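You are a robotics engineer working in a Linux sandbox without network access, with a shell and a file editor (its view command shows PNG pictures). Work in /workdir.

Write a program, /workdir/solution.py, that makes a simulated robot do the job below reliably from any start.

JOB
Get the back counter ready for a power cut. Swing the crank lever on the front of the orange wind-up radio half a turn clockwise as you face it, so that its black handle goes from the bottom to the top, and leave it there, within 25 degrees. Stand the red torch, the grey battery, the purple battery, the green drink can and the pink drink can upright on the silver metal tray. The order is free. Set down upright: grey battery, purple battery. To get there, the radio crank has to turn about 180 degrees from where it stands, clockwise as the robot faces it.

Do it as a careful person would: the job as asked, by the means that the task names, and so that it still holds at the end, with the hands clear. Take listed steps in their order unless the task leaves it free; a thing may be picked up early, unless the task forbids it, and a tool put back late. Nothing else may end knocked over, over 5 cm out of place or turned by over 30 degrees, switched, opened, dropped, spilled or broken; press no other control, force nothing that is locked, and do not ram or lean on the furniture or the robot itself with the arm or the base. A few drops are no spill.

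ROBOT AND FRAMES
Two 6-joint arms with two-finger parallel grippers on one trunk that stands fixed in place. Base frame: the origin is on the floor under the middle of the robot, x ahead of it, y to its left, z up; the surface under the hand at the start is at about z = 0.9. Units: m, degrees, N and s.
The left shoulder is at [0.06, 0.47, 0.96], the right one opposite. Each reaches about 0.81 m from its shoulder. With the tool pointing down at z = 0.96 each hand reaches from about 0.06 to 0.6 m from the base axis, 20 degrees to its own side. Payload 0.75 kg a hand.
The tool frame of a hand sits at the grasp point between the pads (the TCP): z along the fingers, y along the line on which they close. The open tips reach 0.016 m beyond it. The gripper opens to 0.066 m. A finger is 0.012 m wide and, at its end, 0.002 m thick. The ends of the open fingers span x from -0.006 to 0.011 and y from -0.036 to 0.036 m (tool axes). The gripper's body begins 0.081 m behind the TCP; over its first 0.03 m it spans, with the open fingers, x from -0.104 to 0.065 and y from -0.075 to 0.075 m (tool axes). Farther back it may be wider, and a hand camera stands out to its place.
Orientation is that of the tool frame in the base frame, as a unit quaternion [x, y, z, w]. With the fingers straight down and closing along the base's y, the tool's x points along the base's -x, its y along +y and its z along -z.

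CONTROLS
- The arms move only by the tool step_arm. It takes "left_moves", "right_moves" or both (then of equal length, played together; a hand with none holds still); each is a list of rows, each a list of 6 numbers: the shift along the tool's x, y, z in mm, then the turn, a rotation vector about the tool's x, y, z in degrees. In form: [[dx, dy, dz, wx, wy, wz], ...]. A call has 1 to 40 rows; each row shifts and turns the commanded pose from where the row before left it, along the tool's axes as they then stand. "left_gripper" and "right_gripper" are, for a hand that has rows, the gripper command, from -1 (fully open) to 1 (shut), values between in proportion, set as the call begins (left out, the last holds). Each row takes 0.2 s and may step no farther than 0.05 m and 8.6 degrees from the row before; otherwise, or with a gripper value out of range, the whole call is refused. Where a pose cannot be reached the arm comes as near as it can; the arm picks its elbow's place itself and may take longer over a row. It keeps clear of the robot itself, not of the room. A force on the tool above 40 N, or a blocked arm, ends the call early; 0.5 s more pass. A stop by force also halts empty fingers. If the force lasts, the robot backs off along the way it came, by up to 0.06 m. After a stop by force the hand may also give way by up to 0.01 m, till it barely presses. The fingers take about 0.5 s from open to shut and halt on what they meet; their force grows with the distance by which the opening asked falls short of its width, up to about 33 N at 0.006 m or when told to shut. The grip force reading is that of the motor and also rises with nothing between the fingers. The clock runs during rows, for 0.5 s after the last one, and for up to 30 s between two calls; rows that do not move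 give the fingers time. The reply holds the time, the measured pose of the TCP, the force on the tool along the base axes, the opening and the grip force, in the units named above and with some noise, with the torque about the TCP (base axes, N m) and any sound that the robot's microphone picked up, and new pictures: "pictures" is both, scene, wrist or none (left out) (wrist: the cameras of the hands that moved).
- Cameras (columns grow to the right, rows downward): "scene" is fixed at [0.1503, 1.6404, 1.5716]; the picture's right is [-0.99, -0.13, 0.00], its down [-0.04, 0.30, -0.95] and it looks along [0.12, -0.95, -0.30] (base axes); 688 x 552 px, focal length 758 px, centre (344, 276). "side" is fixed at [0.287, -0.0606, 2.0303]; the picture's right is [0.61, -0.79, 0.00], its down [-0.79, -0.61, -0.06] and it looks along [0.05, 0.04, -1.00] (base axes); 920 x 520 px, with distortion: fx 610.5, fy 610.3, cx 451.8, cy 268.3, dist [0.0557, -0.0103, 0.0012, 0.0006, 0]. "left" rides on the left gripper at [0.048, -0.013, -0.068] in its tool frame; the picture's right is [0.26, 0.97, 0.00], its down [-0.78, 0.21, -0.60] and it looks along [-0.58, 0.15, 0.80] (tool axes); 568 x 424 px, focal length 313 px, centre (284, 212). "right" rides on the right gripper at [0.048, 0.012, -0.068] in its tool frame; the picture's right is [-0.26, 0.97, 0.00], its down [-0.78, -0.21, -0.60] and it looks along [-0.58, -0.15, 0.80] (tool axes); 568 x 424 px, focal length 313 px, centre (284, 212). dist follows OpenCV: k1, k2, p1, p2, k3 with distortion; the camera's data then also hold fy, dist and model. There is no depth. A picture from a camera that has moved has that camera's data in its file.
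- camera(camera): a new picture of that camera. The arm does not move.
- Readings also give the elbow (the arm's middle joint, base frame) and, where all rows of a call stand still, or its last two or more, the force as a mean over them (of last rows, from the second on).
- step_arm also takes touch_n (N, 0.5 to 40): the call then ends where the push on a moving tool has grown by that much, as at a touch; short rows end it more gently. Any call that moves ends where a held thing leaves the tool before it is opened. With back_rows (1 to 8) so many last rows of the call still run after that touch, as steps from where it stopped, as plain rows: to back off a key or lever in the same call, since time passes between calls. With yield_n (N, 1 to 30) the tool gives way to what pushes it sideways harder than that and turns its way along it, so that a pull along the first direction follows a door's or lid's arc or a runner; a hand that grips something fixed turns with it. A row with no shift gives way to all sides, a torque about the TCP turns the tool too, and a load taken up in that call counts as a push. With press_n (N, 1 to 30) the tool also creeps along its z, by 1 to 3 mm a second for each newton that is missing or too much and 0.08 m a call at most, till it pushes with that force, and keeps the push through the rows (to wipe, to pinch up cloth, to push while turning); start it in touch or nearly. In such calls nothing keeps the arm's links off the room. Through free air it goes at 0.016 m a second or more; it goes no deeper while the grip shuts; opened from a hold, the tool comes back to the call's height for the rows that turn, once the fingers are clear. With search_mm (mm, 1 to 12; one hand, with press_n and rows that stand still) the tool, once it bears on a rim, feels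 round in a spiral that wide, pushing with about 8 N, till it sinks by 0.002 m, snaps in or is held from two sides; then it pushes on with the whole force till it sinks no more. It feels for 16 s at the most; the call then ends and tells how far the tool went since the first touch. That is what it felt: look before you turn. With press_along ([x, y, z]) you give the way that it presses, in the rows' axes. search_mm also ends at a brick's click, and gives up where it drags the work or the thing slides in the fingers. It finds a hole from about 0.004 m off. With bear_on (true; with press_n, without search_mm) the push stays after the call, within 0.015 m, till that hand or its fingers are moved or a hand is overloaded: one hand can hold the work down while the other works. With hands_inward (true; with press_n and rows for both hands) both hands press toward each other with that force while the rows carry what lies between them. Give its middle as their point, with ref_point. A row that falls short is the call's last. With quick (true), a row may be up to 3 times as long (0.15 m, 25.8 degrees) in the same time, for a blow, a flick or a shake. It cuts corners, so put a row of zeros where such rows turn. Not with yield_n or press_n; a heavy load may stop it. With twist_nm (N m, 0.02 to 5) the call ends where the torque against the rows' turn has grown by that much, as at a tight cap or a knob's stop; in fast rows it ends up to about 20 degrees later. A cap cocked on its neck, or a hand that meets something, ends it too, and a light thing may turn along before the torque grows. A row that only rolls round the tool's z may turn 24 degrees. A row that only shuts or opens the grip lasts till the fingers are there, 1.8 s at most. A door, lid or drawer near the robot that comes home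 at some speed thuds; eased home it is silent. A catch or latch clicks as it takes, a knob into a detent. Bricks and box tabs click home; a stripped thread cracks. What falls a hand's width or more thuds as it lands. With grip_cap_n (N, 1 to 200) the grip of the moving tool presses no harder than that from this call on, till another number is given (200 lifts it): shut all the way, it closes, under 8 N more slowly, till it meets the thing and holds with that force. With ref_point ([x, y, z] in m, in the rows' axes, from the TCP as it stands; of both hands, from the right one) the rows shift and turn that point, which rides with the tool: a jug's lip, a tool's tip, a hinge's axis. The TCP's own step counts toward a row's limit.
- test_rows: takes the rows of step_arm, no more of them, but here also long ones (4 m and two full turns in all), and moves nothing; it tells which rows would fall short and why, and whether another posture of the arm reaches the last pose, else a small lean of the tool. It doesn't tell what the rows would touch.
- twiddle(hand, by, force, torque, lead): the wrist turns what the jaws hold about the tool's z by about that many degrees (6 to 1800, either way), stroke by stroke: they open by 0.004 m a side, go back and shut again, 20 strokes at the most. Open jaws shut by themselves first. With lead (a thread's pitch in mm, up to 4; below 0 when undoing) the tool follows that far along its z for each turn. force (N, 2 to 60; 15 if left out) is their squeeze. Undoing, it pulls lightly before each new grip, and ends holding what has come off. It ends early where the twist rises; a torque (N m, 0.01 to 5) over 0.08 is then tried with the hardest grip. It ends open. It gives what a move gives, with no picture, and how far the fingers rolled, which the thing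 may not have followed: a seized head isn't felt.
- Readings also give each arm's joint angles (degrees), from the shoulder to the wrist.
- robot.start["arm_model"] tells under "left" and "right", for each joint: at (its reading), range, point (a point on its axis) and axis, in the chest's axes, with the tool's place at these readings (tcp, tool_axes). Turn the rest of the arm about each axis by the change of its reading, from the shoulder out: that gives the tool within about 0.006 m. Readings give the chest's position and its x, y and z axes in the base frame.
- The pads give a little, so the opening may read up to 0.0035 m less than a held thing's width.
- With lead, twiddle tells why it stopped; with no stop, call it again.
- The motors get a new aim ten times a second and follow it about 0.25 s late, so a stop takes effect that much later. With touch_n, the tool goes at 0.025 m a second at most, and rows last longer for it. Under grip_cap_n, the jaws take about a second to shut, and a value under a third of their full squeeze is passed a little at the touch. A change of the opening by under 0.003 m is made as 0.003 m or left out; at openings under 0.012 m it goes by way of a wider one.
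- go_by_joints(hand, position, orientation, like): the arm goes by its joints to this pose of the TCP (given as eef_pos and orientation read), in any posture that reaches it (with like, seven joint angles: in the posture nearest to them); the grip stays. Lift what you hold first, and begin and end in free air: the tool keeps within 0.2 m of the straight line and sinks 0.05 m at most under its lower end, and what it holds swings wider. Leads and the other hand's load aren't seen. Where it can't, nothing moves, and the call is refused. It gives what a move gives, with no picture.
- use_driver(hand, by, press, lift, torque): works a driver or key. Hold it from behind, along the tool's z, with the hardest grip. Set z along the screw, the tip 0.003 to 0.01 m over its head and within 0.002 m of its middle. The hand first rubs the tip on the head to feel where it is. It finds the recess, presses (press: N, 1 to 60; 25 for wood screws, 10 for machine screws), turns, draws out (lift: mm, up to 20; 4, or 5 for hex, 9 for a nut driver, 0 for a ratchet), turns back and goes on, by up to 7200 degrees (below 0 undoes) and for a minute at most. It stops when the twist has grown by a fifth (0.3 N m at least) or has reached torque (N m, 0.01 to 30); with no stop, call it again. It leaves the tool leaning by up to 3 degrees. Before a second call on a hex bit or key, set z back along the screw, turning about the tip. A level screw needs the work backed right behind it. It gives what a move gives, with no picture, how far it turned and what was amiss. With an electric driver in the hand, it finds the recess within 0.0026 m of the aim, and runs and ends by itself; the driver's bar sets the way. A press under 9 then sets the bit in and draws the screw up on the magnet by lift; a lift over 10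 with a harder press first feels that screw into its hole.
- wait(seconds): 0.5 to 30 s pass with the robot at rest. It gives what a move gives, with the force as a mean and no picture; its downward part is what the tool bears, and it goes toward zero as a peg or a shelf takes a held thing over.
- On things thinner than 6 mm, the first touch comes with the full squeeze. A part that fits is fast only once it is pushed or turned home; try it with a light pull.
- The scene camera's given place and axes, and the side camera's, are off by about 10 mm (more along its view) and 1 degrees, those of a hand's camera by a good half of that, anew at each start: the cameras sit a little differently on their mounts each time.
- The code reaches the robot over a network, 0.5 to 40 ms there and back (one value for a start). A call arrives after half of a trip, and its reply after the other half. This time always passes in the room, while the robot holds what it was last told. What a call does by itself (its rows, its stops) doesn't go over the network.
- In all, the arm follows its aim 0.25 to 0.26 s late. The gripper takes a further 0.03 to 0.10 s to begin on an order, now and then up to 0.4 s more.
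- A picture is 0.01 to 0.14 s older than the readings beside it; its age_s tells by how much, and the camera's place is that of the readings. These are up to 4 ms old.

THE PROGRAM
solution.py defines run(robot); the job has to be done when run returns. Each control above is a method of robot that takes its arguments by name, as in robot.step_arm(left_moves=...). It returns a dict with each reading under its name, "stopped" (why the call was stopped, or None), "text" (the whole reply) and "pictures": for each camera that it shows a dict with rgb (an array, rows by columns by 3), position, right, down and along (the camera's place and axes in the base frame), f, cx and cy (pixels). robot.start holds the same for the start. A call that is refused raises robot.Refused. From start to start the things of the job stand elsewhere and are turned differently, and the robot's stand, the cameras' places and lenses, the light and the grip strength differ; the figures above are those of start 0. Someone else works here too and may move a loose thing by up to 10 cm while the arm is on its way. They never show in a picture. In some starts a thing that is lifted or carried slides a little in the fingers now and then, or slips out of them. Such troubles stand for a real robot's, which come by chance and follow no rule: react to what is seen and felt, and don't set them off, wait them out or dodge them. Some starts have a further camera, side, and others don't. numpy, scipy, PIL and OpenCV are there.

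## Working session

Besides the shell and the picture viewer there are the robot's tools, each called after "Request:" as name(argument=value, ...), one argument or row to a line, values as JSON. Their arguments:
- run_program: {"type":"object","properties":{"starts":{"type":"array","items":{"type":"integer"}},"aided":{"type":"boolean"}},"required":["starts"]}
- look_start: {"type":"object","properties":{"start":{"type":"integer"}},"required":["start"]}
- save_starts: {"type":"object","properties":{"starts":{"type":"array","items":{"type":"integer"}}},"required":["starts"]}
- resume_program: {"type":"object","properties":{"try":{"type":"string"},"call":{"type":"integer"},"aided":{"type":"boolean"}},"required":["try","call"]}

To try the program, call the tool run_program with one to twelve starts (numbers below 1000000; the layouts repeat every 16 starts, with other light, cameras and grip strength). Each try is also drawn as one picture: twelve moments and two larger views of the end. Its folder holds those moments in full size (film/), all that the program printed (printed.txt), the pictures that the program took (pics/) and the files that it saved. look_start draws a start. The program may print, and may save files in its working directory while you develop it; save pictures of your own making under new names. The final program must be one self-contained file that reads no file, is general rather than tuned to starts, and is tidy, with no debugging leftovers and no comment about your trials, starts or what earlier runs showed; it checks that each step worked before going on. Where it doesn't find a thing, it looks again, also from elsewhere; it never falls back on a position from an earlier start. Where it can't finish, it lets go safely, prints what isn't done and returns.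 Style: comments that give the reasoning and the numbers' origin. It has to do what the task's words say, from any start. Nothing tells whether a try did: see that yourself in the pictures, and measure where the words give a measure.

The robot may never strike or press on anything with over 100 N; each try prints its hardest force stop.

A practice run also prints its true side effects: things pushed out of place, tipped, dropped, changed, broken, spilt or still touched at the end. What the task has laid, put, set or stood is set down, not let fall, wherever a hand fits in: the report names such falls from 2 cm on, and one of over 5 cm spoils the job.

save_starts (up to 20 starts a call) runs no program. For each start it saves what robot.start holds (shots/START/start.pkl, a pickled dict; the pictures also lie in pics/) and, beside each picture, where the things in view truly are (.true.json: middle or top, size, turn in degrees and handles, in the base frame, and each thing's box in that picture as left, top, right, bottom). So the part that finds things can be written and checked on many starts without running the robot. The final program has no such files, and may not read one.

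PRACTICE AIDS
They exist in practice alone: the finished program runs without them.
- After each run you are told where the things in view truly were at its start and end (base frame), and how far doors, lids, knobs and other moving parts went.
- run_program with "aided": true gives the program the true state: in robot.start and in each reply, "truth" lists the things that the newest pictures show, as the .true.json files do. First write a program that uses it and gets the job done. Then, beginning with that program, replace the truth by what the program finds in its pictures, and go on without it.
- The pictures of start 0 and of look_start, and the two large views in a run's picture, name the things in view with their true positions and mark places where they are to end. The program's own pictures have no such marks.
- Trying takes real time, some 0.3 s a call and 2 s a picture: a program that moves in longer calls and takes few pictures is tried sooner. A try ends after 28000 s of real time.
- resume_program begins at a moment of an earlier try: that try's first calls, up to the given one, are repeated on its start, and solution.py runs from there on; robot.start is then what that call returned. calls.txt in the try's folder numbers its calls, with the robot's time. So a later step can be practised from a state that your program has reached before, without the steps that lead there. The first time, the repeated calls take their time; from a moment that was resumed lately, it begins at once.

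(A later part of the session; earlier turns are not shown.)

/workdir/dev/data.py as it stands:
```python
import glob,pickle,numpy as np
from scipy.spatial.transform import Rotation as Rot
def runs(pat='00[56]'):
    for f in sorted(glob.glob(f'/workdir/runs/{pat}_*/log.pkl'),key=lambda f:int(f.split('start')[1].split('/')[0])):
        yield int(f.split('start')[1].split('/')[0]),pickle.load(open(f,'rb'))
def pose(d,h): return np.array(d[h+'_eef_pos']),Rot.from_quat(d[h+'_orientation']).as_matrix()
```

View /workdir/view/a.png

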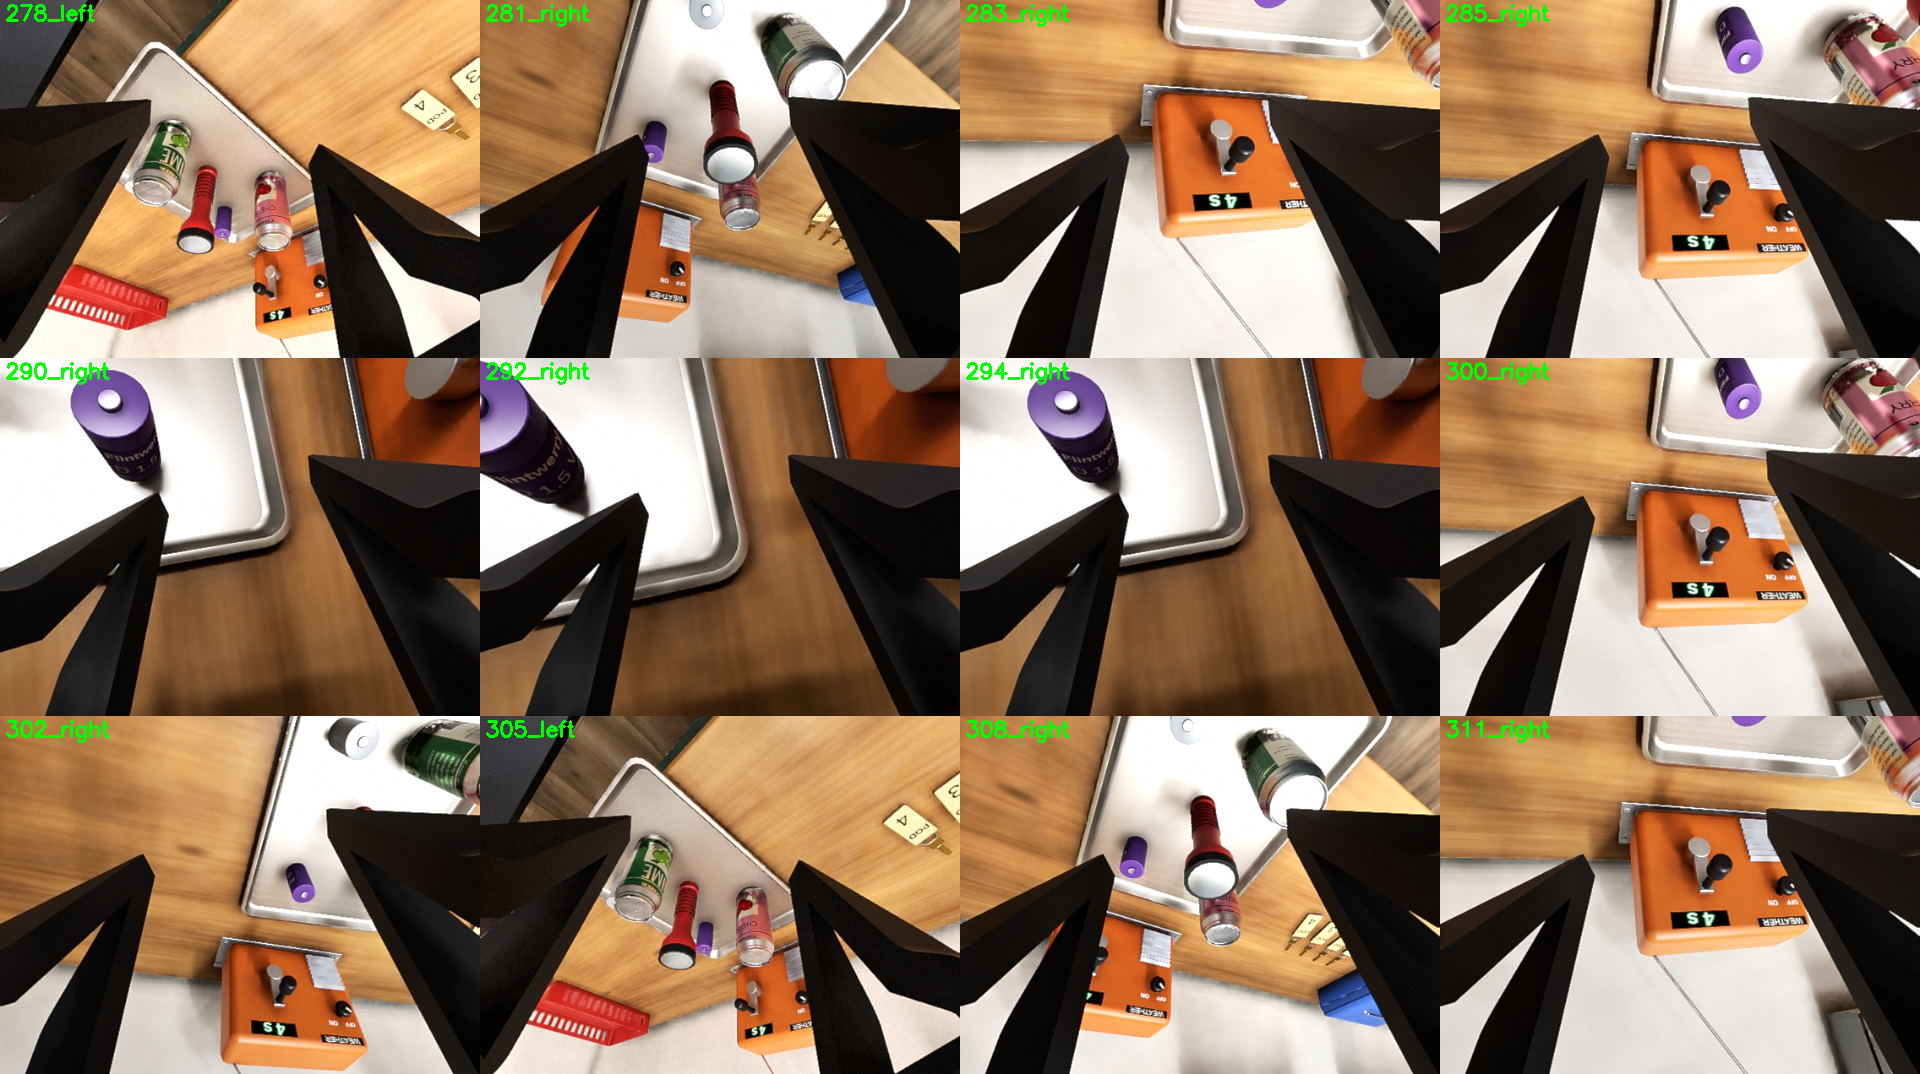

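```bash
cd /workdir && cat dev/route.py dev/base.py; cat runs/032_start129/pics/283_right.json; cat src/80_arm.py; cat src/00_head.py src/10_geom.py
```

```text
from lib import *
import glob
def rdir(run): return sorted(glob.glob('/workdir/runs/%s*'%run))[0]
def load(run): return pickle.load(open(rdir(run)+'/log.pkl','rb'))
def rows_path(L,i):
    """commanded path of call i (1-based trace index), from the pose read before"""
    n,kw,r=L[i-1]; hand='left' if 'left_moves' in kw else 'right'; p=L[i-2][2]
    t=np.array(p[hand+'_eef_pos']); R=Rotation.from_quat(p[hand+'_orientation']).as_matrix(); out=[]
    for row in kw[hand+'_moves']:
        t=t+R@np.array(row[:3])/1000; R=R@turn(np.radians(row[3:])); out.append((t,R))
    return hand,out
if __name__=='__main__':
    L=load(sys.argv[1])
    for i in map(int,sys.argv[2:]):
        hand,P=rows_path(L,i); print(i,hand,L[i-1][2][hand+'_eef_pos'],L[i-1][2]['text'][:100])
        for t,R in P[::2]: print('   ',t,'az %.0f lean %.0f'%(heading(R[:,2]),np.degrees(np.arccos(-R[2,2]))))
def view_of(L,i,hand=None,bias=None):
    r=L[i-1][2]; hand=hand or [h for h in HANDS if h in r['pictures']][0]
    pose=np.array(r[hand+'_eef_pos']),Rotation.from_quat(r[hand+'_orientation']).as_matrix()
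    return View(r['pictures'][hand],pose,r[hand+'_width'],bias or Bias(hand))
def shots(L): return [(i+1,h) for i,(n,k,r) in enumerate(L) for h in HANDS if h in r.get('pictures',{})]
import re
def biases(run,L):
    """the hands' biases as at the end of a run"""
    B={h:Bias(h) for h in HANDS}; S=shots(L); tr=open(rdir(run)+'/trace.txt').read().splitlines()
    for h in HANDS:
        own=[i for i,x in S if x==h][:4]; r=L[own[-1]-1][2]
        q,B[h].mount=fit_mount(h,[L[i-1][2]['pictures'][h] for i in own],(np.array(r[h+'_eef_pos']),Rotation.from_quat(r[h+'_orientation']).as_matrix()))
    hand={i:h for i,h in S}
    for l in tr:
        m=re.match(r'\[(\d+)\] (see|radio).*bias \[(.*)\]',l)
        if m and int(m.group(1))>17 and int(m.group(1)) in hand and ('rng 0.1' in l or m.group(2)=='radio'):
            b=B[hand[int(m.group(1))]]; b.weights=np.eye(3)*1e4; b.evidence=1e4*np.radians([float(x) for x in m.group(3).split()])
    return B
def true_things(L,i):
    last={}
    for n,k,r in L[:i]:
        T=r.get('truth') or []
        for t in T: last[t.get('id') or (t['name'],t.get('body'))]=t
    return last
def tag(run): return {int(m.group(1)):m.group(2) for m in (re.match(r'\[(\d+)\]    [lr] (\S+)',l) for l in open(rdir(run)+'/trace.txt')) if m}
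def things_at(L,i):
    """true things as known at call i: list of truth dicts (nearest-matched over time)"""
    cur=[]
    for n,k,r in L[:i]:
        T=[t for t in r.get('truth') or [] if t['name'] in('torch','torch battery','drink can')]; used=set()
        pairs=sorted(((np.linalg.norm(np.subtract(t['centre'],c['centre'])),a,b) for a,t in enumerate(T) for b,c in enumerate(cur) if c['name']==t['name']))
        done=set()
        for d,a,b in pairs:
            if a in done or b in used: continue
            full=sum(c['name']==T[a]['name'] for c in cur)>=(1 if T[a]['name']=='torch' else 2)
            if d<.02 or full: cur[b]=T[a]; used.add(b); done.add(a)
        cur+=[t for a,t in enumerate(T) if a not in done]
    return cur
def true_tray(L):
    t=[t for n,k,r in L for t in r.get('truth') or [] if t['name']=='baking tray'][-1]; return np.r_[t['centre'][:2],np.radians(t['yaw'])%np.pi]
import numpy as np, cv2, pickle, time
from scipy.spatial.transform import Rotation as Rot

def rotv(v): return cv2.Rodrigues(np.asarray(v,float).reshape(3))[0]
def logr(R): return Rot.from_matrix(R).as_rotvec()
def Rz(d): return rotv([0,0,np.radians(d)])
def Ry(d): return rotv([0,np.radians(d),0])
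def Rx(d): return rotv([np.radians(d),0,0])
DOWN=np.diag([-1.,1,-1])
def tool(az,lean,roll=0):
    "fingers lean from straight down toward azimuth az"
    return Rz(az)@Ry(-lean)@DOWN@Rz(roll)
SH={'left':np.array([.06,.47,.96]),'right':np.array([.06,-.47,.96])}
def azim(h,p): return np.degrees(np.arctan2(p[1]-SH[h][1],p[0]-SH[h][0]))
def fk(model,q,chest=(0,0,.96)):
    R=np.array(model['tool_axes']).T; p=np.array(model['tcp'],float)
    for i in range(6,-1,-1):
        a=np.array(model['axis'][i])
        if not a.any(): continue
        Q=rotv(a/np.linalg.norm(a)*np.radians(q[i]-model['at'][i])); c=np.array(model['point'][i])
        p=c+Q@(p-c); R=Q@R
    return p+chest,R
def ik(h,p,R):
    s=1 if h=='right' else -1
    w=p-.2*R[:,2]-SH[h]
    az=np.arctan2(w[1],w[0]); r=np.hypot(w[0],w[1]); d=np.linalg.norm(w)
    a,b=.3059,.3
    if d>a+b: return None
    bend=np.arccos((d*d-a*a-b*b)/(2*a*b))
    up=np.arctan2(r,w[2])-np.arctan2(b*np.sin(bend),a+b*np.cos(bend))
    F=Rz(np.degrees(az))@Ry(np.degrees(up+bend))
    M=F.T@R
    q5=np.arctan2(M[1,2],M[0,2]); q6=np.arccos(np.clip(M[2,2],-1,1))
    if abs(q5)>np.pi/2: q5-=np.pi*np.sign(q5); q6=-q6
    N=(rotv([0,0,q5])@rotv([0,q6,0])).T@M
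    q7=np.arctan2(N[1,0],N[0,0])
    q=np.degrees([s*az,up,0,bend,s*q5,q6,s*q7]); q[1]-=11.2; q[3]+=11.2
    return q

class Exp:
    def __init__(s,robot):
        s.r=robot; s.last=robot.start; s.log=[]; s.n=0
        s.cmd={h:s.pose(h) for h in SH}
        s.keep('start',robot.start)
    def pose(s,h):
        return np.array(s.last[h+'_eef_pos']),Rot.from_quat(s.last[h+'_orientation']).as_matrix()
    def keep(s,tag,rep):
        if 'left_eef_pos' in rep: s.last=rep
        d={k:v for k,v in rep.items()}; d['tag']=tag; d['cmd']=dict(s.cmd)
        s.log.append(d); return rep
    def rows(s,a,b,step=.04,turn=7,n=None):
        (p0,R0),(p1,R1)=a,b
        w=logr(R0.T@R1)
        n=n or max(1,int(np.ceil(max(np.linalg.norm(p1-p0)/step,np.degrees(np.linalg.norm(w))/turn))))
        return [list(((R0@rotv(w*k/n)).T@(p1-p0)/n*1000))+list(np.degrees(w)/n) for k in range(n)]
    def go(s,h,p,R,tag='',pics='none',step=.04,hold=2,**kw):
        p=np.array(p,float)
        rows=s.rows(s.cmd[h],(p,R),step)+[[0]*6]*hold
        rows=[[float(x) for x in r] for r in rows]
        while rows:
            part,rows=rows[:40],rows[40:]
            rep=s.r.step_arm(**{h+'_moves':part},pictures=pics if not rows else 'none',**kw)
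        s.cmd[h]=(p,R); s.keep(tag,rep); s.show(h,tag)
        return rep
    def show(s,h,tag=''):
        p,R=s.pose(h); pc,Rc=s.cmd[h]; L=s.last
        print(f"{tag:10s} {h} t={L['time']:.1f} p={p.round(4)} e={((p-pc)*1000).round(1)} r={np.degrees(logr(R@Rc.T)).round(1)} F={L[h+'_ft_force']} w={L[h+'_width']} g={L[h+'_finger_force']} q={L[h+'_joint angles']} stop={L['stopped']}")
    def cam(s,c,tag=''):
        return s.keep(tag,s.r.camera(camera=c))
    def save(s): pickle.dump(s.log,open('log.pkl','wb'))

LO=np.array([-170,-100,-1,14,-170,-100,-170]); HI=np.array([170,66,1,170,170,123,170])
def ok(h,p,R):
    q=ik(h,p,R); return q is not None and (q>=LO).all() and (q<=HI).all()
def path(h,a,b,step=.035,turn=7):
    (p0,R0),(p1,R1)=a,b
    a0,a1=azim(h,p0),azim(h,p1)
    u0,u1=Rz(-a0)@(p0-SH[h]),Rz(-a1)@(p1-SH[h]); Q0,Q1=Rz(-a0)@R0,Rz(-a1)@R1
    w=logr(Q0.T@Q1)
    n=max(1,int(np.ceil(max(np.linalg.norm(p1-p0)*1.15/step,(np.degrees(np.linalg.norm(w))+abs(a1-a0))/turn))))
    return [(SH[h]+Rz(a0+(a1-a0)*t)@(u0+(u1-u0)*t),Rz(a0+(a1-a0)*t)@Q0@rotv(w*t)) for t in np.arange(1,n+1)/n]
class Exp2(Exp):
    def follow(s,h,P,tag='',pics='none',hold=2,**kw):
        bad=[i for i,x in enumerate(P) if not ok(h,*x)]
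        if bad: print('unreachable',tag,bad,len(P),P[bad[0]][0],ik(h,*P[bad[0]])); return None
        rows=[]; p0,R0=s.cmd[h]
        for p,R in P:
            rows.append([float(x) for x in np.r_[R0.T@(p-p0)*1000,np.degrees(logr(R0.T@R))]]); p0,R0=p,R
        rows+=[[0]*6]*hold
        s.cmd[h]=(p0,R0)
        while rows:
            part,rows=rows[:40],rows[40:]
            rep=s.r.step_arm(**{h+'_moves':part},pictures=pics if not rows else 'none',**kw)
            if rep['stopped']: break
        s.keep(tag,rep); s.show(h,tag)
        if rep['stopped']: s.cmd[h]=s.pose(h)
        return rep
    def go(s,h,p,R,tag='',pics='none',step=.035,**kw):
        return s.follow(h,path(h,s.cmd[h],(np.array(p,float),R),step),tag,pics,**kw)
    def truth(s,name): return [t for t in s.last['truth'] if t['name']==name]
def jac(model,q):
    p,R=fk(model,q); J=[]
    for i in (0,1,3,4,5,6):
        d=np.array(q,float); d[i]+=.01
        p1,R1=fk(model,d); J.append(np.r_[p1-p,logr(R1@R.T)]/np.radians(.01))
    return np.array(J).T

def hand_balls(h,width):
    s=1 if h=='right' else -1; w=width/2; B=[]
    for k in(-1,1):
        B+=[(.002,k*(w-.001),.009,.007),(.001,k*(w+.002),-.006,.008),(0,k*(w+.005),-.022,.011),(0,k*(w+.009),-.04,.015),(0,k*(w+.014),-.062,.021)]
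        B+=[(-.008,k*.055,-.1,.024),(.016,k*.055,-.1,.022),(0,k*.025,-.105,.03)]
    B+=[(.053,s*.013,-.076,.016),(.042,s*.013,-.1,.016),(-.082,0,-.103,.03),(-.065,0,-.12,.028),(-.035,0,-.13,.025),(0,0,-.135,.035),(0,0,-.165,.035),(0,0,-.2,.035)]
    return np.array(B)
def balls(h,p,R,width):
    B=hand_balls(h,width); C=p+B[:,:3]@R.T; r=B[:,3]
    q=ik(h,p,R)
    if q is not None:
        s=1 if h=='right' else -1
        el=SH[h]+Rz(s*q[0])@Ry(q[1]+11.2)@[0,0,.3059]; w=p-.2*R[:,2]
        A=[w+(el-w)*t for t in np.linspace(.12,1,8)]+[SH[h]+(el-SH[h])*t for t in np.linspace(.4,.85,4)]
        C=np.r_[C,A]; r=np.r_[r,np.full(12,.035)]
    return C,r
{"position": [0.4644, -0.2708, 1.1549], "right": [-0.1999, 0.9707, 0.1336], "down": [0.4251, -0.0369, 0.9044], "along": [0.8828, 0.2376, -0.4054], "f": 312.7, "cx": 284.0, "cy": 212.0, "age_s": 0.128}
# ---------------------------------------------------------------- one arm

# The shoulder and the elbow trail their command by a set angle whichever way they turn, and the
# shoulder also droops. Far out, that is 0.03 m between going up and going down. A little less than
# the measured friction is made up for, so that nothing overshoots. The droop is learnt as it goes.
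FRICTION, USUAL_DROOP = np.radians([0.8, 0.32]), np.radians([0.5, 0.0])


class Setback(Exception):
    """A step didn't work out; the job looks again and plans anew."""


class Arm:
    """One arm.

    pose:     where its tool is meant to be.
    command:  what the robot was last told, as (point, axes); rows are relative to that.
    """

    def __init__(self, robot, hand):
        self.robot, self.hand, self.bias = robot, hand, Bias(hand)
        self.read(robot.start)
        self.command, self.slack, self.droop, self.weight = (self.tcp, self.axes), USUAL_DROOP, USUAL_DROOP, 0.0
        self.pose = make_poses(self.tcp, heading(-self.axes[:, 0]), 0)

    def read(self, reply):
        self.tcp = np.array(reply[self.hand + "_eef_pos"])
        self.axes = Rotation.from_quat(reply[self.hand + "_orientation"]).as_matrix()
        self.width, self.picture = reply[self.hand + "_width"], reply["pictures"].get(self.hand)
        self.force, self.joints = np.array(reply[self.hand + "_ft_force"]), reply[self.hand + "_joint angles"]
        self.stopped = reply.get("stopped") or self.hand + " hand out of reach" in reply["text"] and "out of reach"
        self.pushing = None     # the arm's length and the force, while it is told to push

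    def play(self, frames, rest=2, **options):
        """Command (point, axes) frames in turn, then stand still. Gives why it stopped, if it did."""
        rows, commands = [], [self.command]
        for point, axes in [*frames, *[frames[-1] if frames else self.command] * rest]:
            start, start_axes = commands[-1]
            spin = turn_vector(start_axes.T @ axes)
            count = 1 + int(max(np.linalg.norm(point - start) / 0.045, np.degrees(np.linalg.norm(spin)) / 8))
            for k in range(count):
                rows.append((np.r_[1000 * (point - start) @ commands[-1][1], np.degrees(spin)] / count).tolist())
                commands.append((start + (point - start) * (k + 1) / count, start_axes @ turn(spin * (k + 1) / count)))
        for k in range(0, len(rows), 40):
            try:
                self.read(self.robot.step_arm(**{self.hand + "_moves": rows[k:k + 40]}, **options))
            except self.robot.Refused as why:
                return f"a move was refused: {why}"
            self.command = commands[min(k + 40, len(rows))]
            if stopped := self.stopped:
                self.reset()
                return stopped
        return None

    def by_joints(self, point, axes, like):
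        try:
            self.read(self.robot.go_by_joints(hand=self.hand, position=point.tolist(), like=like,
                                              orientation=Rotation.from_matrix(axes).as_quat().tolist()))
        except self.robot.Refused as why:
            print(f"The {self.hand} arm didn't go by its joints: {why}")
            return False
        self.command, self.slack = (point, axes), self.droop
        return True

    def reset(self):
        """After a stop, or a pose out of reach, the robot changes its command without telling just
        how. Sending the arm to where it is makes the command known again."""
        self.command = self.tcp, self.axes
        self.by_joints(*self.command, self.joints)

    def unflip(self, pose):
        """A wrist that went through being straight is flipped over and soon meets its limits. If it
        is, the arm goes to a pose with the wrist bent the usual way."""
        flipped = self.joints[5] < 0 or abs(self.joints[4]) > 150
        if flipped and self.by_joints(pose[:3], tool_axes(pose), [*self.joints[:4], 0, 100, 0]):
            self.pose = pose

    def follow(self, poses, speed=0.15, **options):
        """Go through poses at about a speed in m/s, easing in and out."""
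        poses = np.vstack([self.pose, poses])
        legs = np.diff(poses, axis=0)
        rows = np.maximum(np.linalg.norm(legs[:, :3], axis=1) / (0.2 * speed), abs(legs[:, 3:]).sum(1) / (40 * speed))
        marks = np.r_[0, np.cumsum(rows + 1e-6)]
        pace = np.r_[0, np.cumsum(np.sin(np.linspace(0.25, np.pi - 0.25, 1 + int(1.3 * marks[-1]))) ** 0.5)]
        poses = np.array([np.interp(marks[-1] * pace / pace[-1], marks, column) for column in poses.T]).T
        poses = within_reach(self.hand, poses)
        frames, angles = [], elbow_for(self.hand, backed(poses, WRIST_TO_TCP)[:, :3])[1]
        for pose, change in zip(poses[1:], np.diff(angles, axis=0)):
            self.slack = np.clip(self.slack + 5 * change, -FRICTION, FRICTION)      # crosses over as a joint turns back
            frames.append(braced(self.hand, pose, self.weight * UP, self.slack - self.droop))
        stopped = self.play(frames, **options)
        self.pose = poses[-1]
        if stopped:
            miss = (np.linalg.norm(poses[:, :3] - self.tcp, axis=1)
                    + 0.1 * np.linalg.norm(tool_axes(poses) - self.axes, axis=(1, 2)))
            self.pose = np.r_[self.tcp, poses[miss.argmin(), 3:]]
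            raise Setback(stopped)

    def learn_droop(self):
        """After a move through free air: take in a part of how far the hand has ended too low."""
        sunk = (self.pose[2] - self.tcp[2]) / level_distance(self.tcp, SHOULDER[self.hand])
        self.droop = np.clip(self.droop + [0.25 * sunk, 0], 0, np.radians(2))

    def relax(self):
        """Stop pushing: be told to be where the hand is."""
        self.pose, self.slack = np.r_[self.tcp, self.pose[3:]], np.zeros(2)
        self.play([(self.tcp + self.droop[0] * level_distance(self.tcp, SHOULDER[self.hand]) * UP, self.axes)])

    def shift(self, shift, speed=0.06, **options):
        self.follow(shifted(self.pose, shift), speed, **options)

    def rise(self, height):
        """Straight up till the readings show a height."""
        for _ in range(4):
            if self.tcp[2] < height - 0.004:
                self.shift((height - self.tcp[2]) * UP, 0.05, rest=1)

    def settle(self, point, tolerance):
        """Friction leaves the tool some millimetres off its aim, so the aim is moved by what is
        missing, till that is within a tolerance: ahead, to the side and up."""
        side = unit(self.axes[:, 1] * [1, 1, 0])
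        frame = np.array([np.cross(side, UP), side, UP])
        for _ in range(7):
            missing = frame @ (point - self.tcp)
            if (abs(missing) <= tolerance).all():
                return
            self.shift(np.clip(0.8 * missing * (abs(missing) > 0.5 * np.array(tolerance)), -0.01, 0.01) @ frame, rest=1)

    def squared(self, pose, axis):
        """The pose, rolled so that the fingers truly close at right angles to an axis."""
        axes = tool_axes(pose)
        x, y, _ = axis @ turn(self.bias.tilt(pose[:3], axes)[0]) @ axes
        return pose + [0, 0, 0, 0, 0, np.clip(np.degrees(np.arctan(y / x)), -15, 15)]

    def fingers(self, opening, rest=4, **options):
        self.play([], rest, **{self.hand + "_gripper": 1 - 2 * opening / OPEN}, **options)

    def look(self):
        self.picture = None
        for _ in range(3):
            self.play([], 1, pictures="wrist")
            if self.picture:
                return View(self.picture, (self.tcp, self.axes), self.width, self.bias)
        raise Setback(f"the {self.hand} camera gives no picture")

    def push(self, pose, force, **options):
        """Make for a pose against a force, which is built up by 6 N a row.

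        Along its own length a stretched arm is stiff, some 20 N a millimetre. So the wrist is sent
        that way only so far that the whole reading stays under the 40 N that stop the arm; what is
        left over, the hand makes up by swinging."""
        def length_at(point, axes):
            return np.linalg.norm(point - WRIST_TO_TCP * axes[:, 2] - SHOULDER[self.hand])

        last_length, last_force = self.pushing or (length_at(*self.command), np.zeros(3))
        line = unit(arm_shape(self.hand, pose)[1] - SHOULDER[self.hand])
        wanted, *nudged = (length_at(pose[:3], tool_axes(pose + nudge)) for nudge in np.eye(6)[[0, 3, 4]])
        softness = (UPPER_ARM ** 2 - wanted ** 2 / 4) / 210
        along, room = line @ (force - last_force - self.force), 28 - 0.6 * np.linalg.norm(force)
        length = np.clip(wanted, last_length - softness * (along + room), last_length - softness * (along - room))
        slope = np.array(nudged) - wanted
        pose = pose + np.r_[0, 0, 0, np.clip(slope * (length - wanted) / (slope @ slope + 0.0005 ** 2), -5, 5), 0]
        self.pose = shifted(pose, (length - length_at(pose[:3], tool_axes(pose))) * line)
        forces = np.linspace(last_force, force, 2 + int(np.linalg.norm(force - last_force) / 6))[1:]
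        if not self.play([braced(self.hand, self.pose, force, -self.droop) for force in forces], 1, **options):
            self.pushing = length, force
"""Get the back counter ready for a power cut: swing the radio's crank from the bottom to the top, and
stand the torch, two batteries and two cans on the tray.

Everything is found with the two hand cameras, by fitting models of the things to the edges and colours
in their pictures. A picture tells where a thing is from the hand, so the errors of the arm's readings
mostly cancel when the fingers go there.

The job runs as a loop: plan the order, hands, grasps and spots for what is left; look closely; do the
first step; look whether it worked. After a setback the hands get clear, the thing is looked for anew
and the plan is made again. At the end everything is looked at once more.

Lengths are in metres, forces in newtons, and angles in degrees unless said otherwise.
"""
from collections import Counter, defaultdict, namedtuple
from copy import copy
from functools import lru_cache

import cv2
import numpy as np
from scipy.spatial.transform import Rotation

TOP = 0.9                       # height of the counter
UP = np.array([0.0, 0.0, 1.0])
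HANDS = ("left", "right")
SHOULDER = {"left": np.array([0.06, 0.47, 0.96]), "right": np.array([0.06, -0.47, 0.96])}
INWARD = {"left": -1, "right": 1}   # sign of the azimuths that point toward the other arm
OPEN = 0.066                    # widest opening of a gripper
UPPER_ARM, FOREARM, WRIST_TO_TCP = 0.3059, 0.3, 0.2     # from robot.start["arm_model"]
RNG = np.random.default_rng(0)


# ---------------------------------------------------------------- geometry

def unit(v):
    return v / (np.linalg.norm(v, axis=-1, keepdims=True) + 1e-12)


def turn(vector):
    """Rotation matrix of a rotation vector in radians."""
    return cv2.Rodrigues(np.asarray(vector, float).reshape(3))[0]


def turn_vector(matrix):
    return Rotation.from_matrix(matrix).as_rotvec()


def tool_axes(poses):
    """Axes of poses given as (x, y, z, azimuth, lean, roll): the fingers lean from straight down
    toward the azimuth, and with no roll they close along a level line."""
    azimuth, lean, roll = (np.radians(poses[..., k:k + 1]) for k in (3, 4, 5))
    ahead = np.cos(azimuth) * [1, 0, 0] + np.sin(azimuth) * [0, 1, 0]
    left, z = np.cross(UP, ahead), np.sin(lean) * ahead - np.cos(lean) * UP
    x = np.cross(left, z)
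    return np.stack([np.cos(roll) * x + np.sin(roll) * left, np.cos(roll) * left - np.sin(roll) * x, z], -1)


def make_poses(points, azimuth, lean, roll=0.0):
    return np.stack(np.broadcast_arrays(*np.moveaxis(points, -1, 0), azimuth, lean, roll), -1).astype(float)


def shifted(poses, shift):
    return poses + np.concatenate([shift, 0 * shift], -1)


def backed(poses, distance):
    return shifted(poses, -distance * tool_axes(poses)[..., 2])


def heading(vector):
    return np.degrees(np.arctan2(vector[..., 1], vector[..., 0]))


def wrapped(degrees):
    return (degrees + 180) % 360 - 180


def at_height(points, z):
    level = np.asarray(points, float)[..., :2]
    return np.concatenate([level, np.full_like(level[..., :1], z)], -1)


def level_distance(a, b):
    return float(np.hypot(a[0] - b[0], a[1] - b[1]))


def elbow_for(hand, wrist):
    """Where the elbow is, and the angles of the shoulder (from upright) and of the elbow."""
    span = wrist - SHOULDER[hand]
    length = np.linalg.norm(span, axis=-1)
    inner, outer = (np.arccos(np.clip((a ** 2 + length ** 2 - b ** 2) / (2 * a * length), -1, 1))
                    for a, b in ((UPPER_ARM, FOREARM), (FOREARM, UPPER_ARM)))
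    pitch = np.arccos(span[..., 2] / length) - inner
    upper = np.sin(pitch)[..., None] * unit(span * [1, 1, 0]) + np.cos(pitch)[..., None] * UP
    return SHOULDER[hand] + UPPER_ARM * upper, np.stack([pitch, inner + outer], -1)


def wrist_joints(hand, tcp, axes):
    """The axes of the three joints that meet in the wrist, as columns."""
    wrist = tcp - WRIST_TO_TCP * axes[:, 2]
    forearm = unit(wrist - elbow_for(hand, wrist)[0])
    return np.array([forearm, unit(np.cross(forearm, axes[:, 2])), axes[:, 2]]).T


def ramp(x, zero, one):
    return np.clip((x - zero) / (one - zero), 0, 1)


def maximise(score, start, spread, rounds, samples=192):
    """Cross-entropy search: (best value, best row) of a function that scores many rows at once."""
    mean, root = np.array(start, float), np.diag(spread)
    best = mean
    for _ in range(rounds):
        rows = mean + RNG.normal(size=(samples, len(mean))) @ root.T
        rows[0] = best
        values = score(rows)
        elite = rows[np.argsort(-values)[:samples // 8]]
        best, steps, mean = elite[0], elite - mean, elite.mean(0)
        root = np.linalg.cholesky(0.5 * steps.T @ steps / len(steps) + 0.25 * root @ root.T)
    return float(values.max()), best
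```

```bash
cd /workdir && cat src/70_plan.py; cat dev/hook.py
```

```text
# ---------------------------------------------------------------- order, grasps and spots

# How far from its foot a thing is held, its width there, the opening on the way in and its weight.
# Upright, each is held above its middle, so it hangs straight, and far enough below its top to stay
# in the pads if it slides a little. Lying, it is held close to its middle, so it doesn't swing.
Grip = namedtuple("Grip", "height width opening weight")
GRIPS = {CAN: Grip(0.095, 0.058, OPEN, 3.0), TORCH: Grip(0.135, 0.053, OPEN, 1.0), CELL: Grip(0.04, 0.033, 0.054, 1.2)}
LYING_GRIPS = {CAN: GRIPS[CAN]._replace(height=0.08), TORCH: GRIPS[TORCH]._replace(height=0.072, width=0.033),
               CELL: GRIPS[CELL]._replace(height=0.036)}
LEANS = np.array([25, 35, 45, 55, 62])[:, None, None]       # angles between the fingers and a thing's axis
SWINGS = np.arange(-45, 46, 15)                             # azimuths of the hand, from straight out
KNOB_OPENING = 0.052
KNOB_HOLD = 0.004       # the handle is held this far beyond the TCP, which spares that much reach
CARRY_HEIGHT = 0.035    # clears the tray's rim of 0.018 though the thing slides a little in the pads
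TRAY_FLOOR = np.array([0.18, 0.12])     # half the length and width inside the rim
CRANK = "crank"
Step = namedtuple("Step", "name hand cost take put")


def grip_for(thing):
    return (LYING_GRIPS if lies(thing.axis) else GRIPS)[thing.solid]


def above(grasp, top):
    """Straight over a grasp, with the fingertips a centimetre higher than the thing's top."""
    return shifted(grasp, UP * (top + 0.026 - grasp[..., 2:3]))


def lookout(grasp, top, lying):
    """Drawn back from `above` till most of the thing is in sight. The camera sees no more steeply
    down than the fingers point, so a tall thing and a big lean need more room."""
    axes = tool_axes(grasp)
    if lying:
        return shifted(above(grasp, top), 0.03 * axes[..., 0] * [1, 1, 0] - 0.05 * axes[..., 2])
    back = np.clip(1.1 * (top - TOP) * np.tan(np.radians(grasp[..., 4:5])) - 0.1, 0.045, 0.1)
    return shifted(above(grasp, top), 0.005 * UP - back * unit(axes[..., 2] * [1, 1, 0]))


def stages(grasps, top, lying):
    return [grasps, above(grasps, top), lookout(grasps, top, lying)]


def hold_point(foot, axis, grip):
    """Where the TCP goes. On a lying thing it stays a little high, so the tips clear the counter."""
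    point = foot + axis * grip.height
    return at_height(point, max(point[2], TOP + 0.022))


def upright_grasps(hand, places, grip):
    points = at_height(places, TOP + grip.height)[:, None]
    return make_poses(points, heading(points - SHOULDER[hand]) + SWINGS, LEANS)


def lying_grasps(hand, thing, leans):
    """What the upright grasps become when the thing lies, with the hand more or less above it."""
    solid, axis, leans = thing.solid, thing.axis, np.radians(leans)[..., None]
    point = hold_point(middle_of(solid, thing.place, axis) - axis * solid.height / 2, axis, grip_for(thing))
    aside, spin = unit(np.cross(UP, axis)), np.radians(np.tile(np.arange(-30, 31, 10), 2))[:, None]
    toward = np.cos(spin) * np.cross(aside, axis) + np.sin(spin) * aside
    x, z = -np.cos(leans) * toward - np.sin(leans) * axis, np.sin(leans) * toward - np.cos(leans) * axis
    # A hand that points back toward the robot is given as leaning backward, not as turned round.
    bearing = heading(point - SHOULDER[hand])
    outward = np.where(abs(wrapped(heading(z) - bearing)) > 90, -1, 1)
    poses = make_poses(point, bearing + wrapped(heading(outward[..., None] * z) - bearing),
                       outward * np.degrees(np.arccos(-z[..., 2])))
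    poses[..., 5] = heading((x[..., None] * tool_axes(poses)).sum(-2)) % 360 - np.repeat([0, 360], len(spin) // 2)
    return poses


def tried(poses, failed):
    """The cost of being close to grasps that have failed."""
    return sum(0.4 * np.exp(-(((poses - pose)[..., 3:] / 12) ** 2).sum(-1)) for pose in failed)


def strained(hand, poses):
    """The cost of taking up a load far out. With the elbow bent by less than 50 degrees, the joints'
    friction and the load together read as the 40 N that stop the arm."""
    return 2.5 * ramp(stretch(hand, poses), 0.54, 0.575)


class Ways:
    """Poses that a hand could use, each with the stages that lead to it, and what they cost."""

    def __init__(self, hand, stages, width, fixed, extra):
        self.poses, self.known = stages[0], {}
        self.sweep = Sweep(hand, np.array(stages), hand_balls(hand, width))
        self.base = extra + risk(self.sweep.spare.min(0)) + sum(map(self.near, fixed))

    def near(self, obstacle):
        if obstacle not in self.known:
            self.known[obstacle] = risk(self.sweep.gap(obstacle).min(0))
        return self.known[obstacle]

    def cost(self, obstacles):
        return self.base + sum(map(self.near, obstacles))


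class Carry:
    """The ways for one hand to stand one thing on the tray. The hand leans there by the angle at
    which it took hold of the thing's axis, so the thing comes down upright."""

    def __init__(self, scene, thing, hand):
        self.thing, self.hand = thing, hand
        solid, grip, lying, fixed = thing.solid, grip_for(thing), lies(thing.axis), scene.fixtures()
        awkward = 0.03 * (SWINGS / 45) ** 2 + 0.03 * ((LEANS - 42) / 20) ** 2
        takes = lying_grasps(hand, thing, LEANS) if lying else upright_grasps(hand, thing.place[None], grip)
        self.take = Ways(hand, stages(takes, thing.top(), lying), grip.opening, fixed,
                         tried(takes, scene.failed[thing.name]) + strained(hand, takes) + (0 if lying else awkward))
        local = np.mgrid[-0.125:0.126:0.03125, -0.066:0.067:0.033].reshape(2, -1).T
        self.spots = scene.from_tray(local)
        rim = risk(TRAY_FLOOR - abs(local) - solid.radius - 0.008).sum(1)
        way, puts = thing.place - self.spots, upright_grasps(hand, self.spots, grip)
        arrival = shifted(puts, (0.06 * unit(way) + CARRY_HEIGHT * UP)[:, None])
        self.put = Ways(hand, [*stages(puts, TOP + solid.height, False), arrival], grip.opening, fixed,
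                        awkward + (rim + 0.3 * np.linalg.norm(way, axis=1))[:, None])
        self.room, self.axis, self.known = solid.radius + 0.012, UP, {}

    def crowding(self, other):
        """For each spot, the cost of another thing that stands close to it or in the way to it."""
        if other not in self.known:
            start, ends = (to_polar(self.hand, make_poses(x, 0, 0)) for x in (self.thing.place, self.spots))
            way = from_polar(self.hand, start + np.linspace(0.15, 0.8, 9)[:, None, None] * (ends - start))
            self.known[other] = (risk(level_gap(other, *self.spots.T[:2]) - self.room)
                                 + 0.25 * ramp(level_gap(other, way[..., 0], way[..., 1]).min(0), 0.07, 0.02))
        return self.known[other]

    def choices(self, others):
        """(step, what stands there afterwards) for the best few spots."""
        take, put = self.take.cost(others)[:, 0], self.put.cost(others)
        total = take.min(1)[:, None] + put.min(2) + sum(map(self.crowding, others))
        for spot in np.argsort(total.min(0))[:20]:
            k = total[:, spot].argmin()
            step = Step(self.thing.name, self.hand, total[k, spot], self.take.poses[k, 0, take[k].argmin()],
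                        self.put.poses[k, spot, put[k, spot].argmin()])
            yield step, Thing(self.thing.name, self.spots[spot], 0.01, self.axis).prism()


class Fetch(Carry):
    """A thing that lies far out, with its top away from the robot, can't be taken from that end.
    It is first brought, as it lies, close to a shoulder, where the hand can point backward too."""

    def __init__(self, scene, thing, hand):
        self.thing, self.hand = thing, hand
        grip, fixed = grip_for(thing), scene.fixtures()
        takes = lying_grasps(hand, thing, np.array([75, 100, 115, 125, 135, 142])[:, None, None]).reshape(-1, 1, 1, 6)
        takes = takes[np.argsort(-arm_shape(hand, takes)[2].ravel())[:30]]
        self.take = Ways(hand, stages(takes, thing.top(), True), grip.opening, fixed,
                         tried(takes, scene.failed[thing.name]) + strained(hand, takes))
        polar = np.mgrid[0.3:0.43:0.04, -10:61:7].reshape(2, -1).T * [1, INWARD[hand]]
        self.spots = from_polar(hand, np.c_[polar, np.full(len(polar), TOP), np.zeros((len(polar), 3))])[:, :3]
        puts = make_poses(at_height(self.spots, takes[0, 0, 0, 2])[:, None], polar[:, 1:] + SWINGS[1::2],
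                          takes[..., 4], takes[..., 5])
        self.room, self.axis, self.known = thing.solid.height / 2 + 0.03, thing.axis, {}
        tight = (risk(self.spots[:, 0] - scene.edge() - 0.09)
                 + risk(level_gap(scene.tray_outline(), *self.spots.T[:2]) - self.room + 0.02))
        self.put = Ways(hand, stages(puts, thing.top(), True), grip.opening, fixed,
                        (1.5 + tight + 0.3 * np.linalg.norm(thing.place - self.spots, axis=1))[:, None])


def crank_poses(handle, angle, azimuth, lean, skew):
    """Poses at the handle. It doesn't spin on its lever, so the hand has to roll along with it or
    it would roll out of the pads. With no skew, a pad faces the way that the handle goes."""
    poses, lever = make_poses(handle, azimuth, lean), angle + skew
    x, y, _ = np.moveaxis((crank_arm(lever)[..., None] * tool_axes(poses)).sum(-2), -1, 0)
    poses[..., 5] = lever + wrapped(np.degrees(np.arctan2(y, x)) - lever)
    return backed(poses, KNOB_HOLD)


def crank_lookout(pose):
    """Drawn back from the handle and upright, where the camera sees it with the radio's panels."""
    return backed(make_poses(pose[..., :3], pose[..., 3], np.minimum(pose[..., 4], 58)), 0.075)


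class Stroke:
    """How one hand turns the crank through a part of its half turn.

    Far out, the shoulder's friction alone reads as 30 N, close to the force that stops the arm. So
    the shoulder stays where it is as far as it can, and the wrist swings the hand."""

    def __init__(self, scene, hand, start, end):
        self.hand, self.angles, self.failed = hand, np.linspace(start, end, 5), scene.failed[CRANK]
        self.handles = scene.pivot + handle_offset(self.angles[:, None])
        # Wherever the tray's rim truly runs, the camera under the hand should stay above it.
        self.fixed = [*scene.fixtures(crank=False), prism(scene.pivot - [0.31, 0, 0], (0.2, 0.3), top=TOP + 0.014)]
        things = list(scene.prisms().values())
        seeds = [[INWARD[hand] * azimuth, 60, skew] * 2 for azimuth in (5, 30) for skew in (0, -180)]
        _, self.row = max((maximise(lambda rows: -self.ways(rows).cost(things), seed, [10, 7, 15] * 2, 12, 64)
                           for seed in seeds), key=lambda result: result[0])

    def poses(self, rows, handle, angle):
        """Poses for rows that hold azimuth, lean and skew at the stroke's start and at its end."""
        share = np.clip((angle - self.angles[0]) / (self.angles[-1] - self.angles[0]), -0.3, 1.2)
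        return crank_poses(handle, angle, *(rows[..., k] + share * (rows[..., k + 3] - rows[..., k]) for k in range(3)))

    def pose(self, handle, angle):
        return self.poses(self.row, handle, angle)

    def ways(self, rows):
        poses = self.poses(rows, self.handles, self.angles[:, None])
        axes, (elbow, wrist, _) = tool_axes(poses), arm_shape(self.hand, poses)
        shoulder, lift = (abs(np.diff(joint[..., 2], axis=0)).sum(0) for joint in (elbow, wrist))
        slant = abs(axes[..., 0, 1]).max(0)     # of the pads against the handle's axis
        twist = abs((axes[1:, ..., 2] * axes[:-1, ..., 0]).sum(-1)).sum(0)      # of the pads on the handle
        skews = (rows[:, [2, 5]] + 90) % 180 - 90
        awkward = (0.5 * (stretch(self.hand, poses).max(0) / 0.58) ** 60 + 8 * shoulder + lift
                   + 0.1 * (slant / 0.35) ** 4 + 0.1 * twist ** 2
                   + 0.025 * ((skews / 30) ** 2).sum(1) + 0.04 * ((rows[:, 5] - rows[:, 2]) / 15) ** 2)
        return Ways(self.hand, [*poses, *backed(poses[[0, -1]], 0.05), crank_lookout(poses[0])], 0.032, self.fixed,
                    awkward + tried(poses[0], self.failed))


def strokes(scene, hand):
    """What is left of the half turn, in strokes short enough for the handle to stay in the pads."""
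    ends = np.linspace(scene.angle, 180, 2 + int(abs(180 - scene.angle) / 52))
    return (Stroke(scene, hand, start, end) for start, end in zip(ends, ends[1:]))


class Swing:
    """What it costs one hand to turn the crank to the top."""

    def __init__(self, scene, hand):
        self.hand, self.ways = hand, [stroke.ways(stroke.row[None]) for stroke in strokes(scene, hand)]

    def choices(self, others):
        yield Step(CRANK, self.hand, sum(ways.cost(others)[0] for ways in self.ways), None, None), None


def options_for(scene, name):
    """The hands' ways to do a step, without those that are far worse than the best. Fetching is a
    step more, and is rated so."""
    if name == CRANK:
        options = [Swing(scene, hand) for hand in HANDS]
    else:
        thing = scene.things[name]
        options = [kind(scene, thing, hand) for kind in (Carry, Fetch)[:1 + lies(thing.axis)] for hand in HANDS]
    placed = [other.prism() for other in scene.things.values() if other.name != name and scene.on_tray(other.name)]
    costs = [next(option.choices(placed))[0].cost for option in options]
    return [option for option, cost in zip(options, costs) if cost < min(costs) + 0.5]


def plan(scene, todo, firsts):
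    """The cheapest order of the open steps that begins with one of `firsts`, with a hand, a grasp and
    a spot for each: a beam search that keeps the best few beginnings for each set of finished steps."""
    options = {name: options_for(scene, name) for name in todo}
    beam = [(0.0, [], scene.prisms())]
    for _ in todo:
        grown = {}
        for cost, steps, stands in beam:
            done = {step.name for step in steps}
            for name in [name for name in todo if name not in done] if done else firsts:
                others = {other: stand for other, stand in stands.items() if other != name}
                for option in options[name]:
                    for step, stand in option.choices(list(others.values())):
                        after = {**others, name: stand} if stand else others
                        grown.setdefault(frozenset(done | {name}), []).append((cost + step.cost, steps + [step], after))
        beam = []
        for group in grown.values():
            group.sort(key=lambda entry: entry[0])
            distinct = {frozenset(entry[2].values()): entry for entry in reversed(group)}
            beam += sorted(distinct.values(), key=lambda entry: entry[0])[:15]
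    return beam[0][1]

# ================= DEBUG HOOK
import pickle, time, traceback, inspect
np.set_printoptions(precision=3, suppress=True, linewidth=220)
_LOG=[]; _F=open('trace.txt','w'); _T={}
def dbg(*a): print('[%d]'%len(_LOG),*a,file=_F,flush=True)
def mm(v): return '('+' '.join('%.1f'%(1000*x) for x in np.ravel(v))+')'
class _Rob:
    def __init__(s,r): s.r=r; s.start=r.start; s.Refused=r.Refused; s.keep('start',{},r.start)
    def keep(s,name,kw,rep):
        _LOG.append((name,kw,rep)); _T['last']=rep
        if rep.get('truth'): _T['truth']=rep['truth']
        if rep.get('stopped'): dbg('STOPPED',rep['stopped'][8:110])
        return rep
    def __getattr__(s,name): return lambda **kw: s.keep(name,kw,getattr(s.r,name)(**kw))
_TN={'red torch':'torch','grey battery':'torch battery','purple battery':'torch battery','green can':'drink can','pink can':'drink can'}
def _near(name,p):
    c=[t for t in _T.get('truth',[]) if t['name']==_TN.get(name,name)]
    return min(c,key=lambda t:level_distance(t['centre'],p)) if c else None
def _wrap(cls,name,after=None,before=None):
    f=getattr(cls,name)
    def g(s,*a,**k):
        if before: before(s,*a,**k)
        r=f(s,*a,**k)
        if after: after(s,r,*a,**k)
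        return r
    setattr(cls,name,g)
def _play(s,r,*a,**k):
    L=_T['last']
    who=[f.function for f in inspect.stack(0)[2:10] if f.function not in('g','follow','push','look_from','<listcomp>')][:2]
    dbg('  ',s.hand[0],'/'.join(who[::-1]),'t%.0f'%L['time'],'(%.0f %.0f %.1f)'%tuple(1000*s.tcp),'lag',mm(s.tcp-s.command[0]),'r%.1f'%np.degrees(np.linalg.norm(turn_vector(s.axes@s.command[1].T))),'F','%.0f,%.0f,%.0f'%tuple(L[s.hand+'_ft_force']),'w%.1f g%.0f'%(1000*s.width,L[s.hand+'_finger_force']),*(['ang %.0f'%_T['job'].scene.angle,'push %.0f'%_T['job'].push,s.pose[3:].round(),'q',np.round(L[s.hand+'_joint angles'])[[1,3]]] if 'wind' in who else []))
_wrap(Arm,'play',_play)
_wrap(Arm,'follow',lambda s,r,*a,**k:(_F.seek(_F.tell()-1),print(' off',mm(s.tcp-s.pose[:3]),file=_F)))
def _bias(b): return np.degrees(np.linalg.solve(b.weights,b.evidence)).round(1)
def _st(s,r,views):
    for n,g in r.items():
        t=_near(n,g.place)
        dbg('see',n,'%.2f seen %.2f rng %.2f'%(g.score,g.seen,g.range),'at',mm(s.things[n].place[:2]),*(['err',mm((g.place-t['centre'])[:2]),'tilt',t['tilt']] if t else []),*(['LIES %.0f %.0f'%(heading(g.axis),np.degrees(g.axis[2]))] if lies(g.axis) else ['axis',np.degrees(g.axis[:2]).round(1)]),'bias',_bias(g.view.bias))
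_wrap(Scene,'see_things',_st)
def _sr(r,_,view,*a):
    t=_near('radio crank',r.place)
    dbg('radio','%.2f %.0f'%(r.score,r.angle),mm(r.place),'handle',mm(r.handle),*([t['now'],mm(r.handle-t['handles'][0])] if t else []),'tilt',np.degrees(r.tilt).round(1),'bias',_bias(view.bias))
_wrap(RadioSighting,'__init__',_sr)
_fb=fit_box
def fit_box(views,name,*a):
    q,T=r=_fb(views,name,*a); t=name=='tray' and _near('baking tray',T)
    dbg('box',name,'%.2f'%q,T,*([mm(T[:2]-t['centre'][:2]),'%.1f'%((np.degrees(T[2])-t['yaw']+90)%180-90)] if t else [])); return r
_plan=plan
def plan(scene,todo,*a):
    st=r=_plan(scene,todo,*a); dbg('PLAN',['%s%s %.2f'%(x.name[:6],x.hand[0],x.cost) for x in st],st[0].take,st[0].put); return r
_run=run
def run(robot):
    _wrap(Job,'__init__',lambda s,r,*a:_T.__setitem__('job',s))
    try: _run(_Rob(robot))
    except Exception: dbg(traceback.format_exc()); raise
    finally:
        pickle.dump(_LOG,open('log.pkl','wb')); print('calls',len(_LOG),'time',_T['last']['time'],'cpu %.0f'%time.process_time())
_wrap(Job,'pick',lambda s,r,arm,*a:dbg('picked roll %.1f'%r.grasp[5],'floor',mm(r.floor),'droop %.2f'%np.degrees(arm.droop[0])))
_ft=fit_thing
def fit_thing(view,name,place,axis=UP,trust=None):
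    c=_ft(view,name,place,axis,trust)
    if trust==0.004: dbg('hover check %.2f seen %.2f'%(c.score,c.seen),mm((c.place-place)[:2]))
    return c
_wrap(Job,'set_down',lambda s,r,arm,load:dbg('contact',mm(arm.tcp[2]-load.floor-load.depth(arm.axes))),lambda s,arm,load:dbg('carried at',mm(arm.tcp[2]-load.floor-load.depth(arm.axes))))
def _ls(s,r,view):
    t=_near(s.thing.name,view.tcp); dbg('in hand',mm(view.tcp[2]+(view.tool@s.middle)[2]),*(['true',mm(t['centre'][2]),'tilt',t['tilt']] if t else []))
_wrap(Load,'sight',_ls)
def _sb(s,*a): Exception.__init__(s,*a); dbg('SETBACK',*a)
Setback.__init__=_sb
```

```bash
cd /workdir && cat dev/lib.py; cat dev/e10.py; nproc; free -m; df -h /workdir | tail -1; ls runs/031_start112/pics | wc -l
```

```text
import sys,glob; sys.path.insert(0,'/workdir/dev')
from data import *
from viz import mont
for f in sorted(glob.glob('/workdir/src/[1-7]*.py')): exec(compile(open(f).read(),f,'exec'))
MO=pickle.load(open('/workdir/dev/mounts3.pkl','rb'))
np.set_printoptions(precision=3,suppress=True,linewidth=200)
def line(im,v,a,b,col): cv2.line(im,tuple(np.int32(np.clip(v.project(a),-3000,3000)*16-8)),tuple(np.int32(np.clip(v.project(b),-3000,3000)*16-8)),col,1,cv2.LINE_AA,4)
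def draw_pts(im,v,X,T,w,col=(0,255,0)):
    for x,t,k in zip(X[0],T[0],np.broadcast_to(w,X.shape[:2])[0]):
        if k>0: line(im,v,x-t*.3,x+t*.3,col)
def draw(im,v,g,col=(0,255,0)):
    draw_pts(im,v,*LOOKS[g.name][0].outline(v.eye,g.foot[None],g.axis[None]),col)
    cv2.putText(im,'%s %.2f %.2f'%(g.name[:2]+g.name[-3],g.edges,g.colour),tuple(np.int32(np.clip(v.project(g.foot),12,400+0*v.centre))),0,.45,(255,255,0),1)
TN={'red torch':'torch','grey battery':'torch battery','purple battery':'torch battery','green can':'drink can','pink can':'drink can'}
from route import *
import os
for d in sorted(glob.glob('/workdir/runs/028*')):
    run=os.path.basename(d)
    if not os.path.exists(d+'/log.pkl'): continue
    L=load(run); tg=tag(run); last={}
    for l in open(d+'/trace.txt'):
        m=re.match(r'\[(\d+)\] see (\w+ \w+) ([\d.]+) seen ([\d.]+) rng ([\d.]+) at \((.*?)\) err \((.*?)\) tilt (\d+)',l)
        if not m: continue
        i=int(m.group(1)); t=tg.get(i,''); n=m.group(2)
        at=np.array(m.group(6).split(),float)/1000; e=np.array(m.group(7).split(),float)/1000
        old=last.get(n); last[n]=at
        r=L[i-1][2]; h=[x for x in HANDS if x in r['pictures']]
        if not h or old is None: continue
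        eye=np.array(r['pictures'][h[0]]['position']); s=LOOKS[n][0]
        mid=np.r_[at,TOP+s.height/2]; ray=unit(mid-eye); lv=unit(ray[:2]); j=at-old
        jump=np.linalg.norm(j)
        if jump>.025 and 'let_go' not in t or np.linalg.norm(e)>.028:
            print(run,i,t[:22].ljust(22),n[:6],'FALSE' if np.linalg.norm(e)>.028 else 'true ','sc',m.group(3),'seen',m.group(4),'rng',m.group(5),'sin %.2f'%-ray[2],'jump along %.0f across %.0f'%(1000*j@lv,1000*(lv[0]*j[1]-lv[1]*j[0])),'err %.0f'%(1000*np.linalg.norm(e)),'LIES' if 'LIES' in l else '')
2
               total        used        free      shared  buff/cache   available
Mem:            3984         357        3538          13         318        3627
Swap:              0           0           0
/dev/vda        252G  3.8G   78G   5% /
140
```

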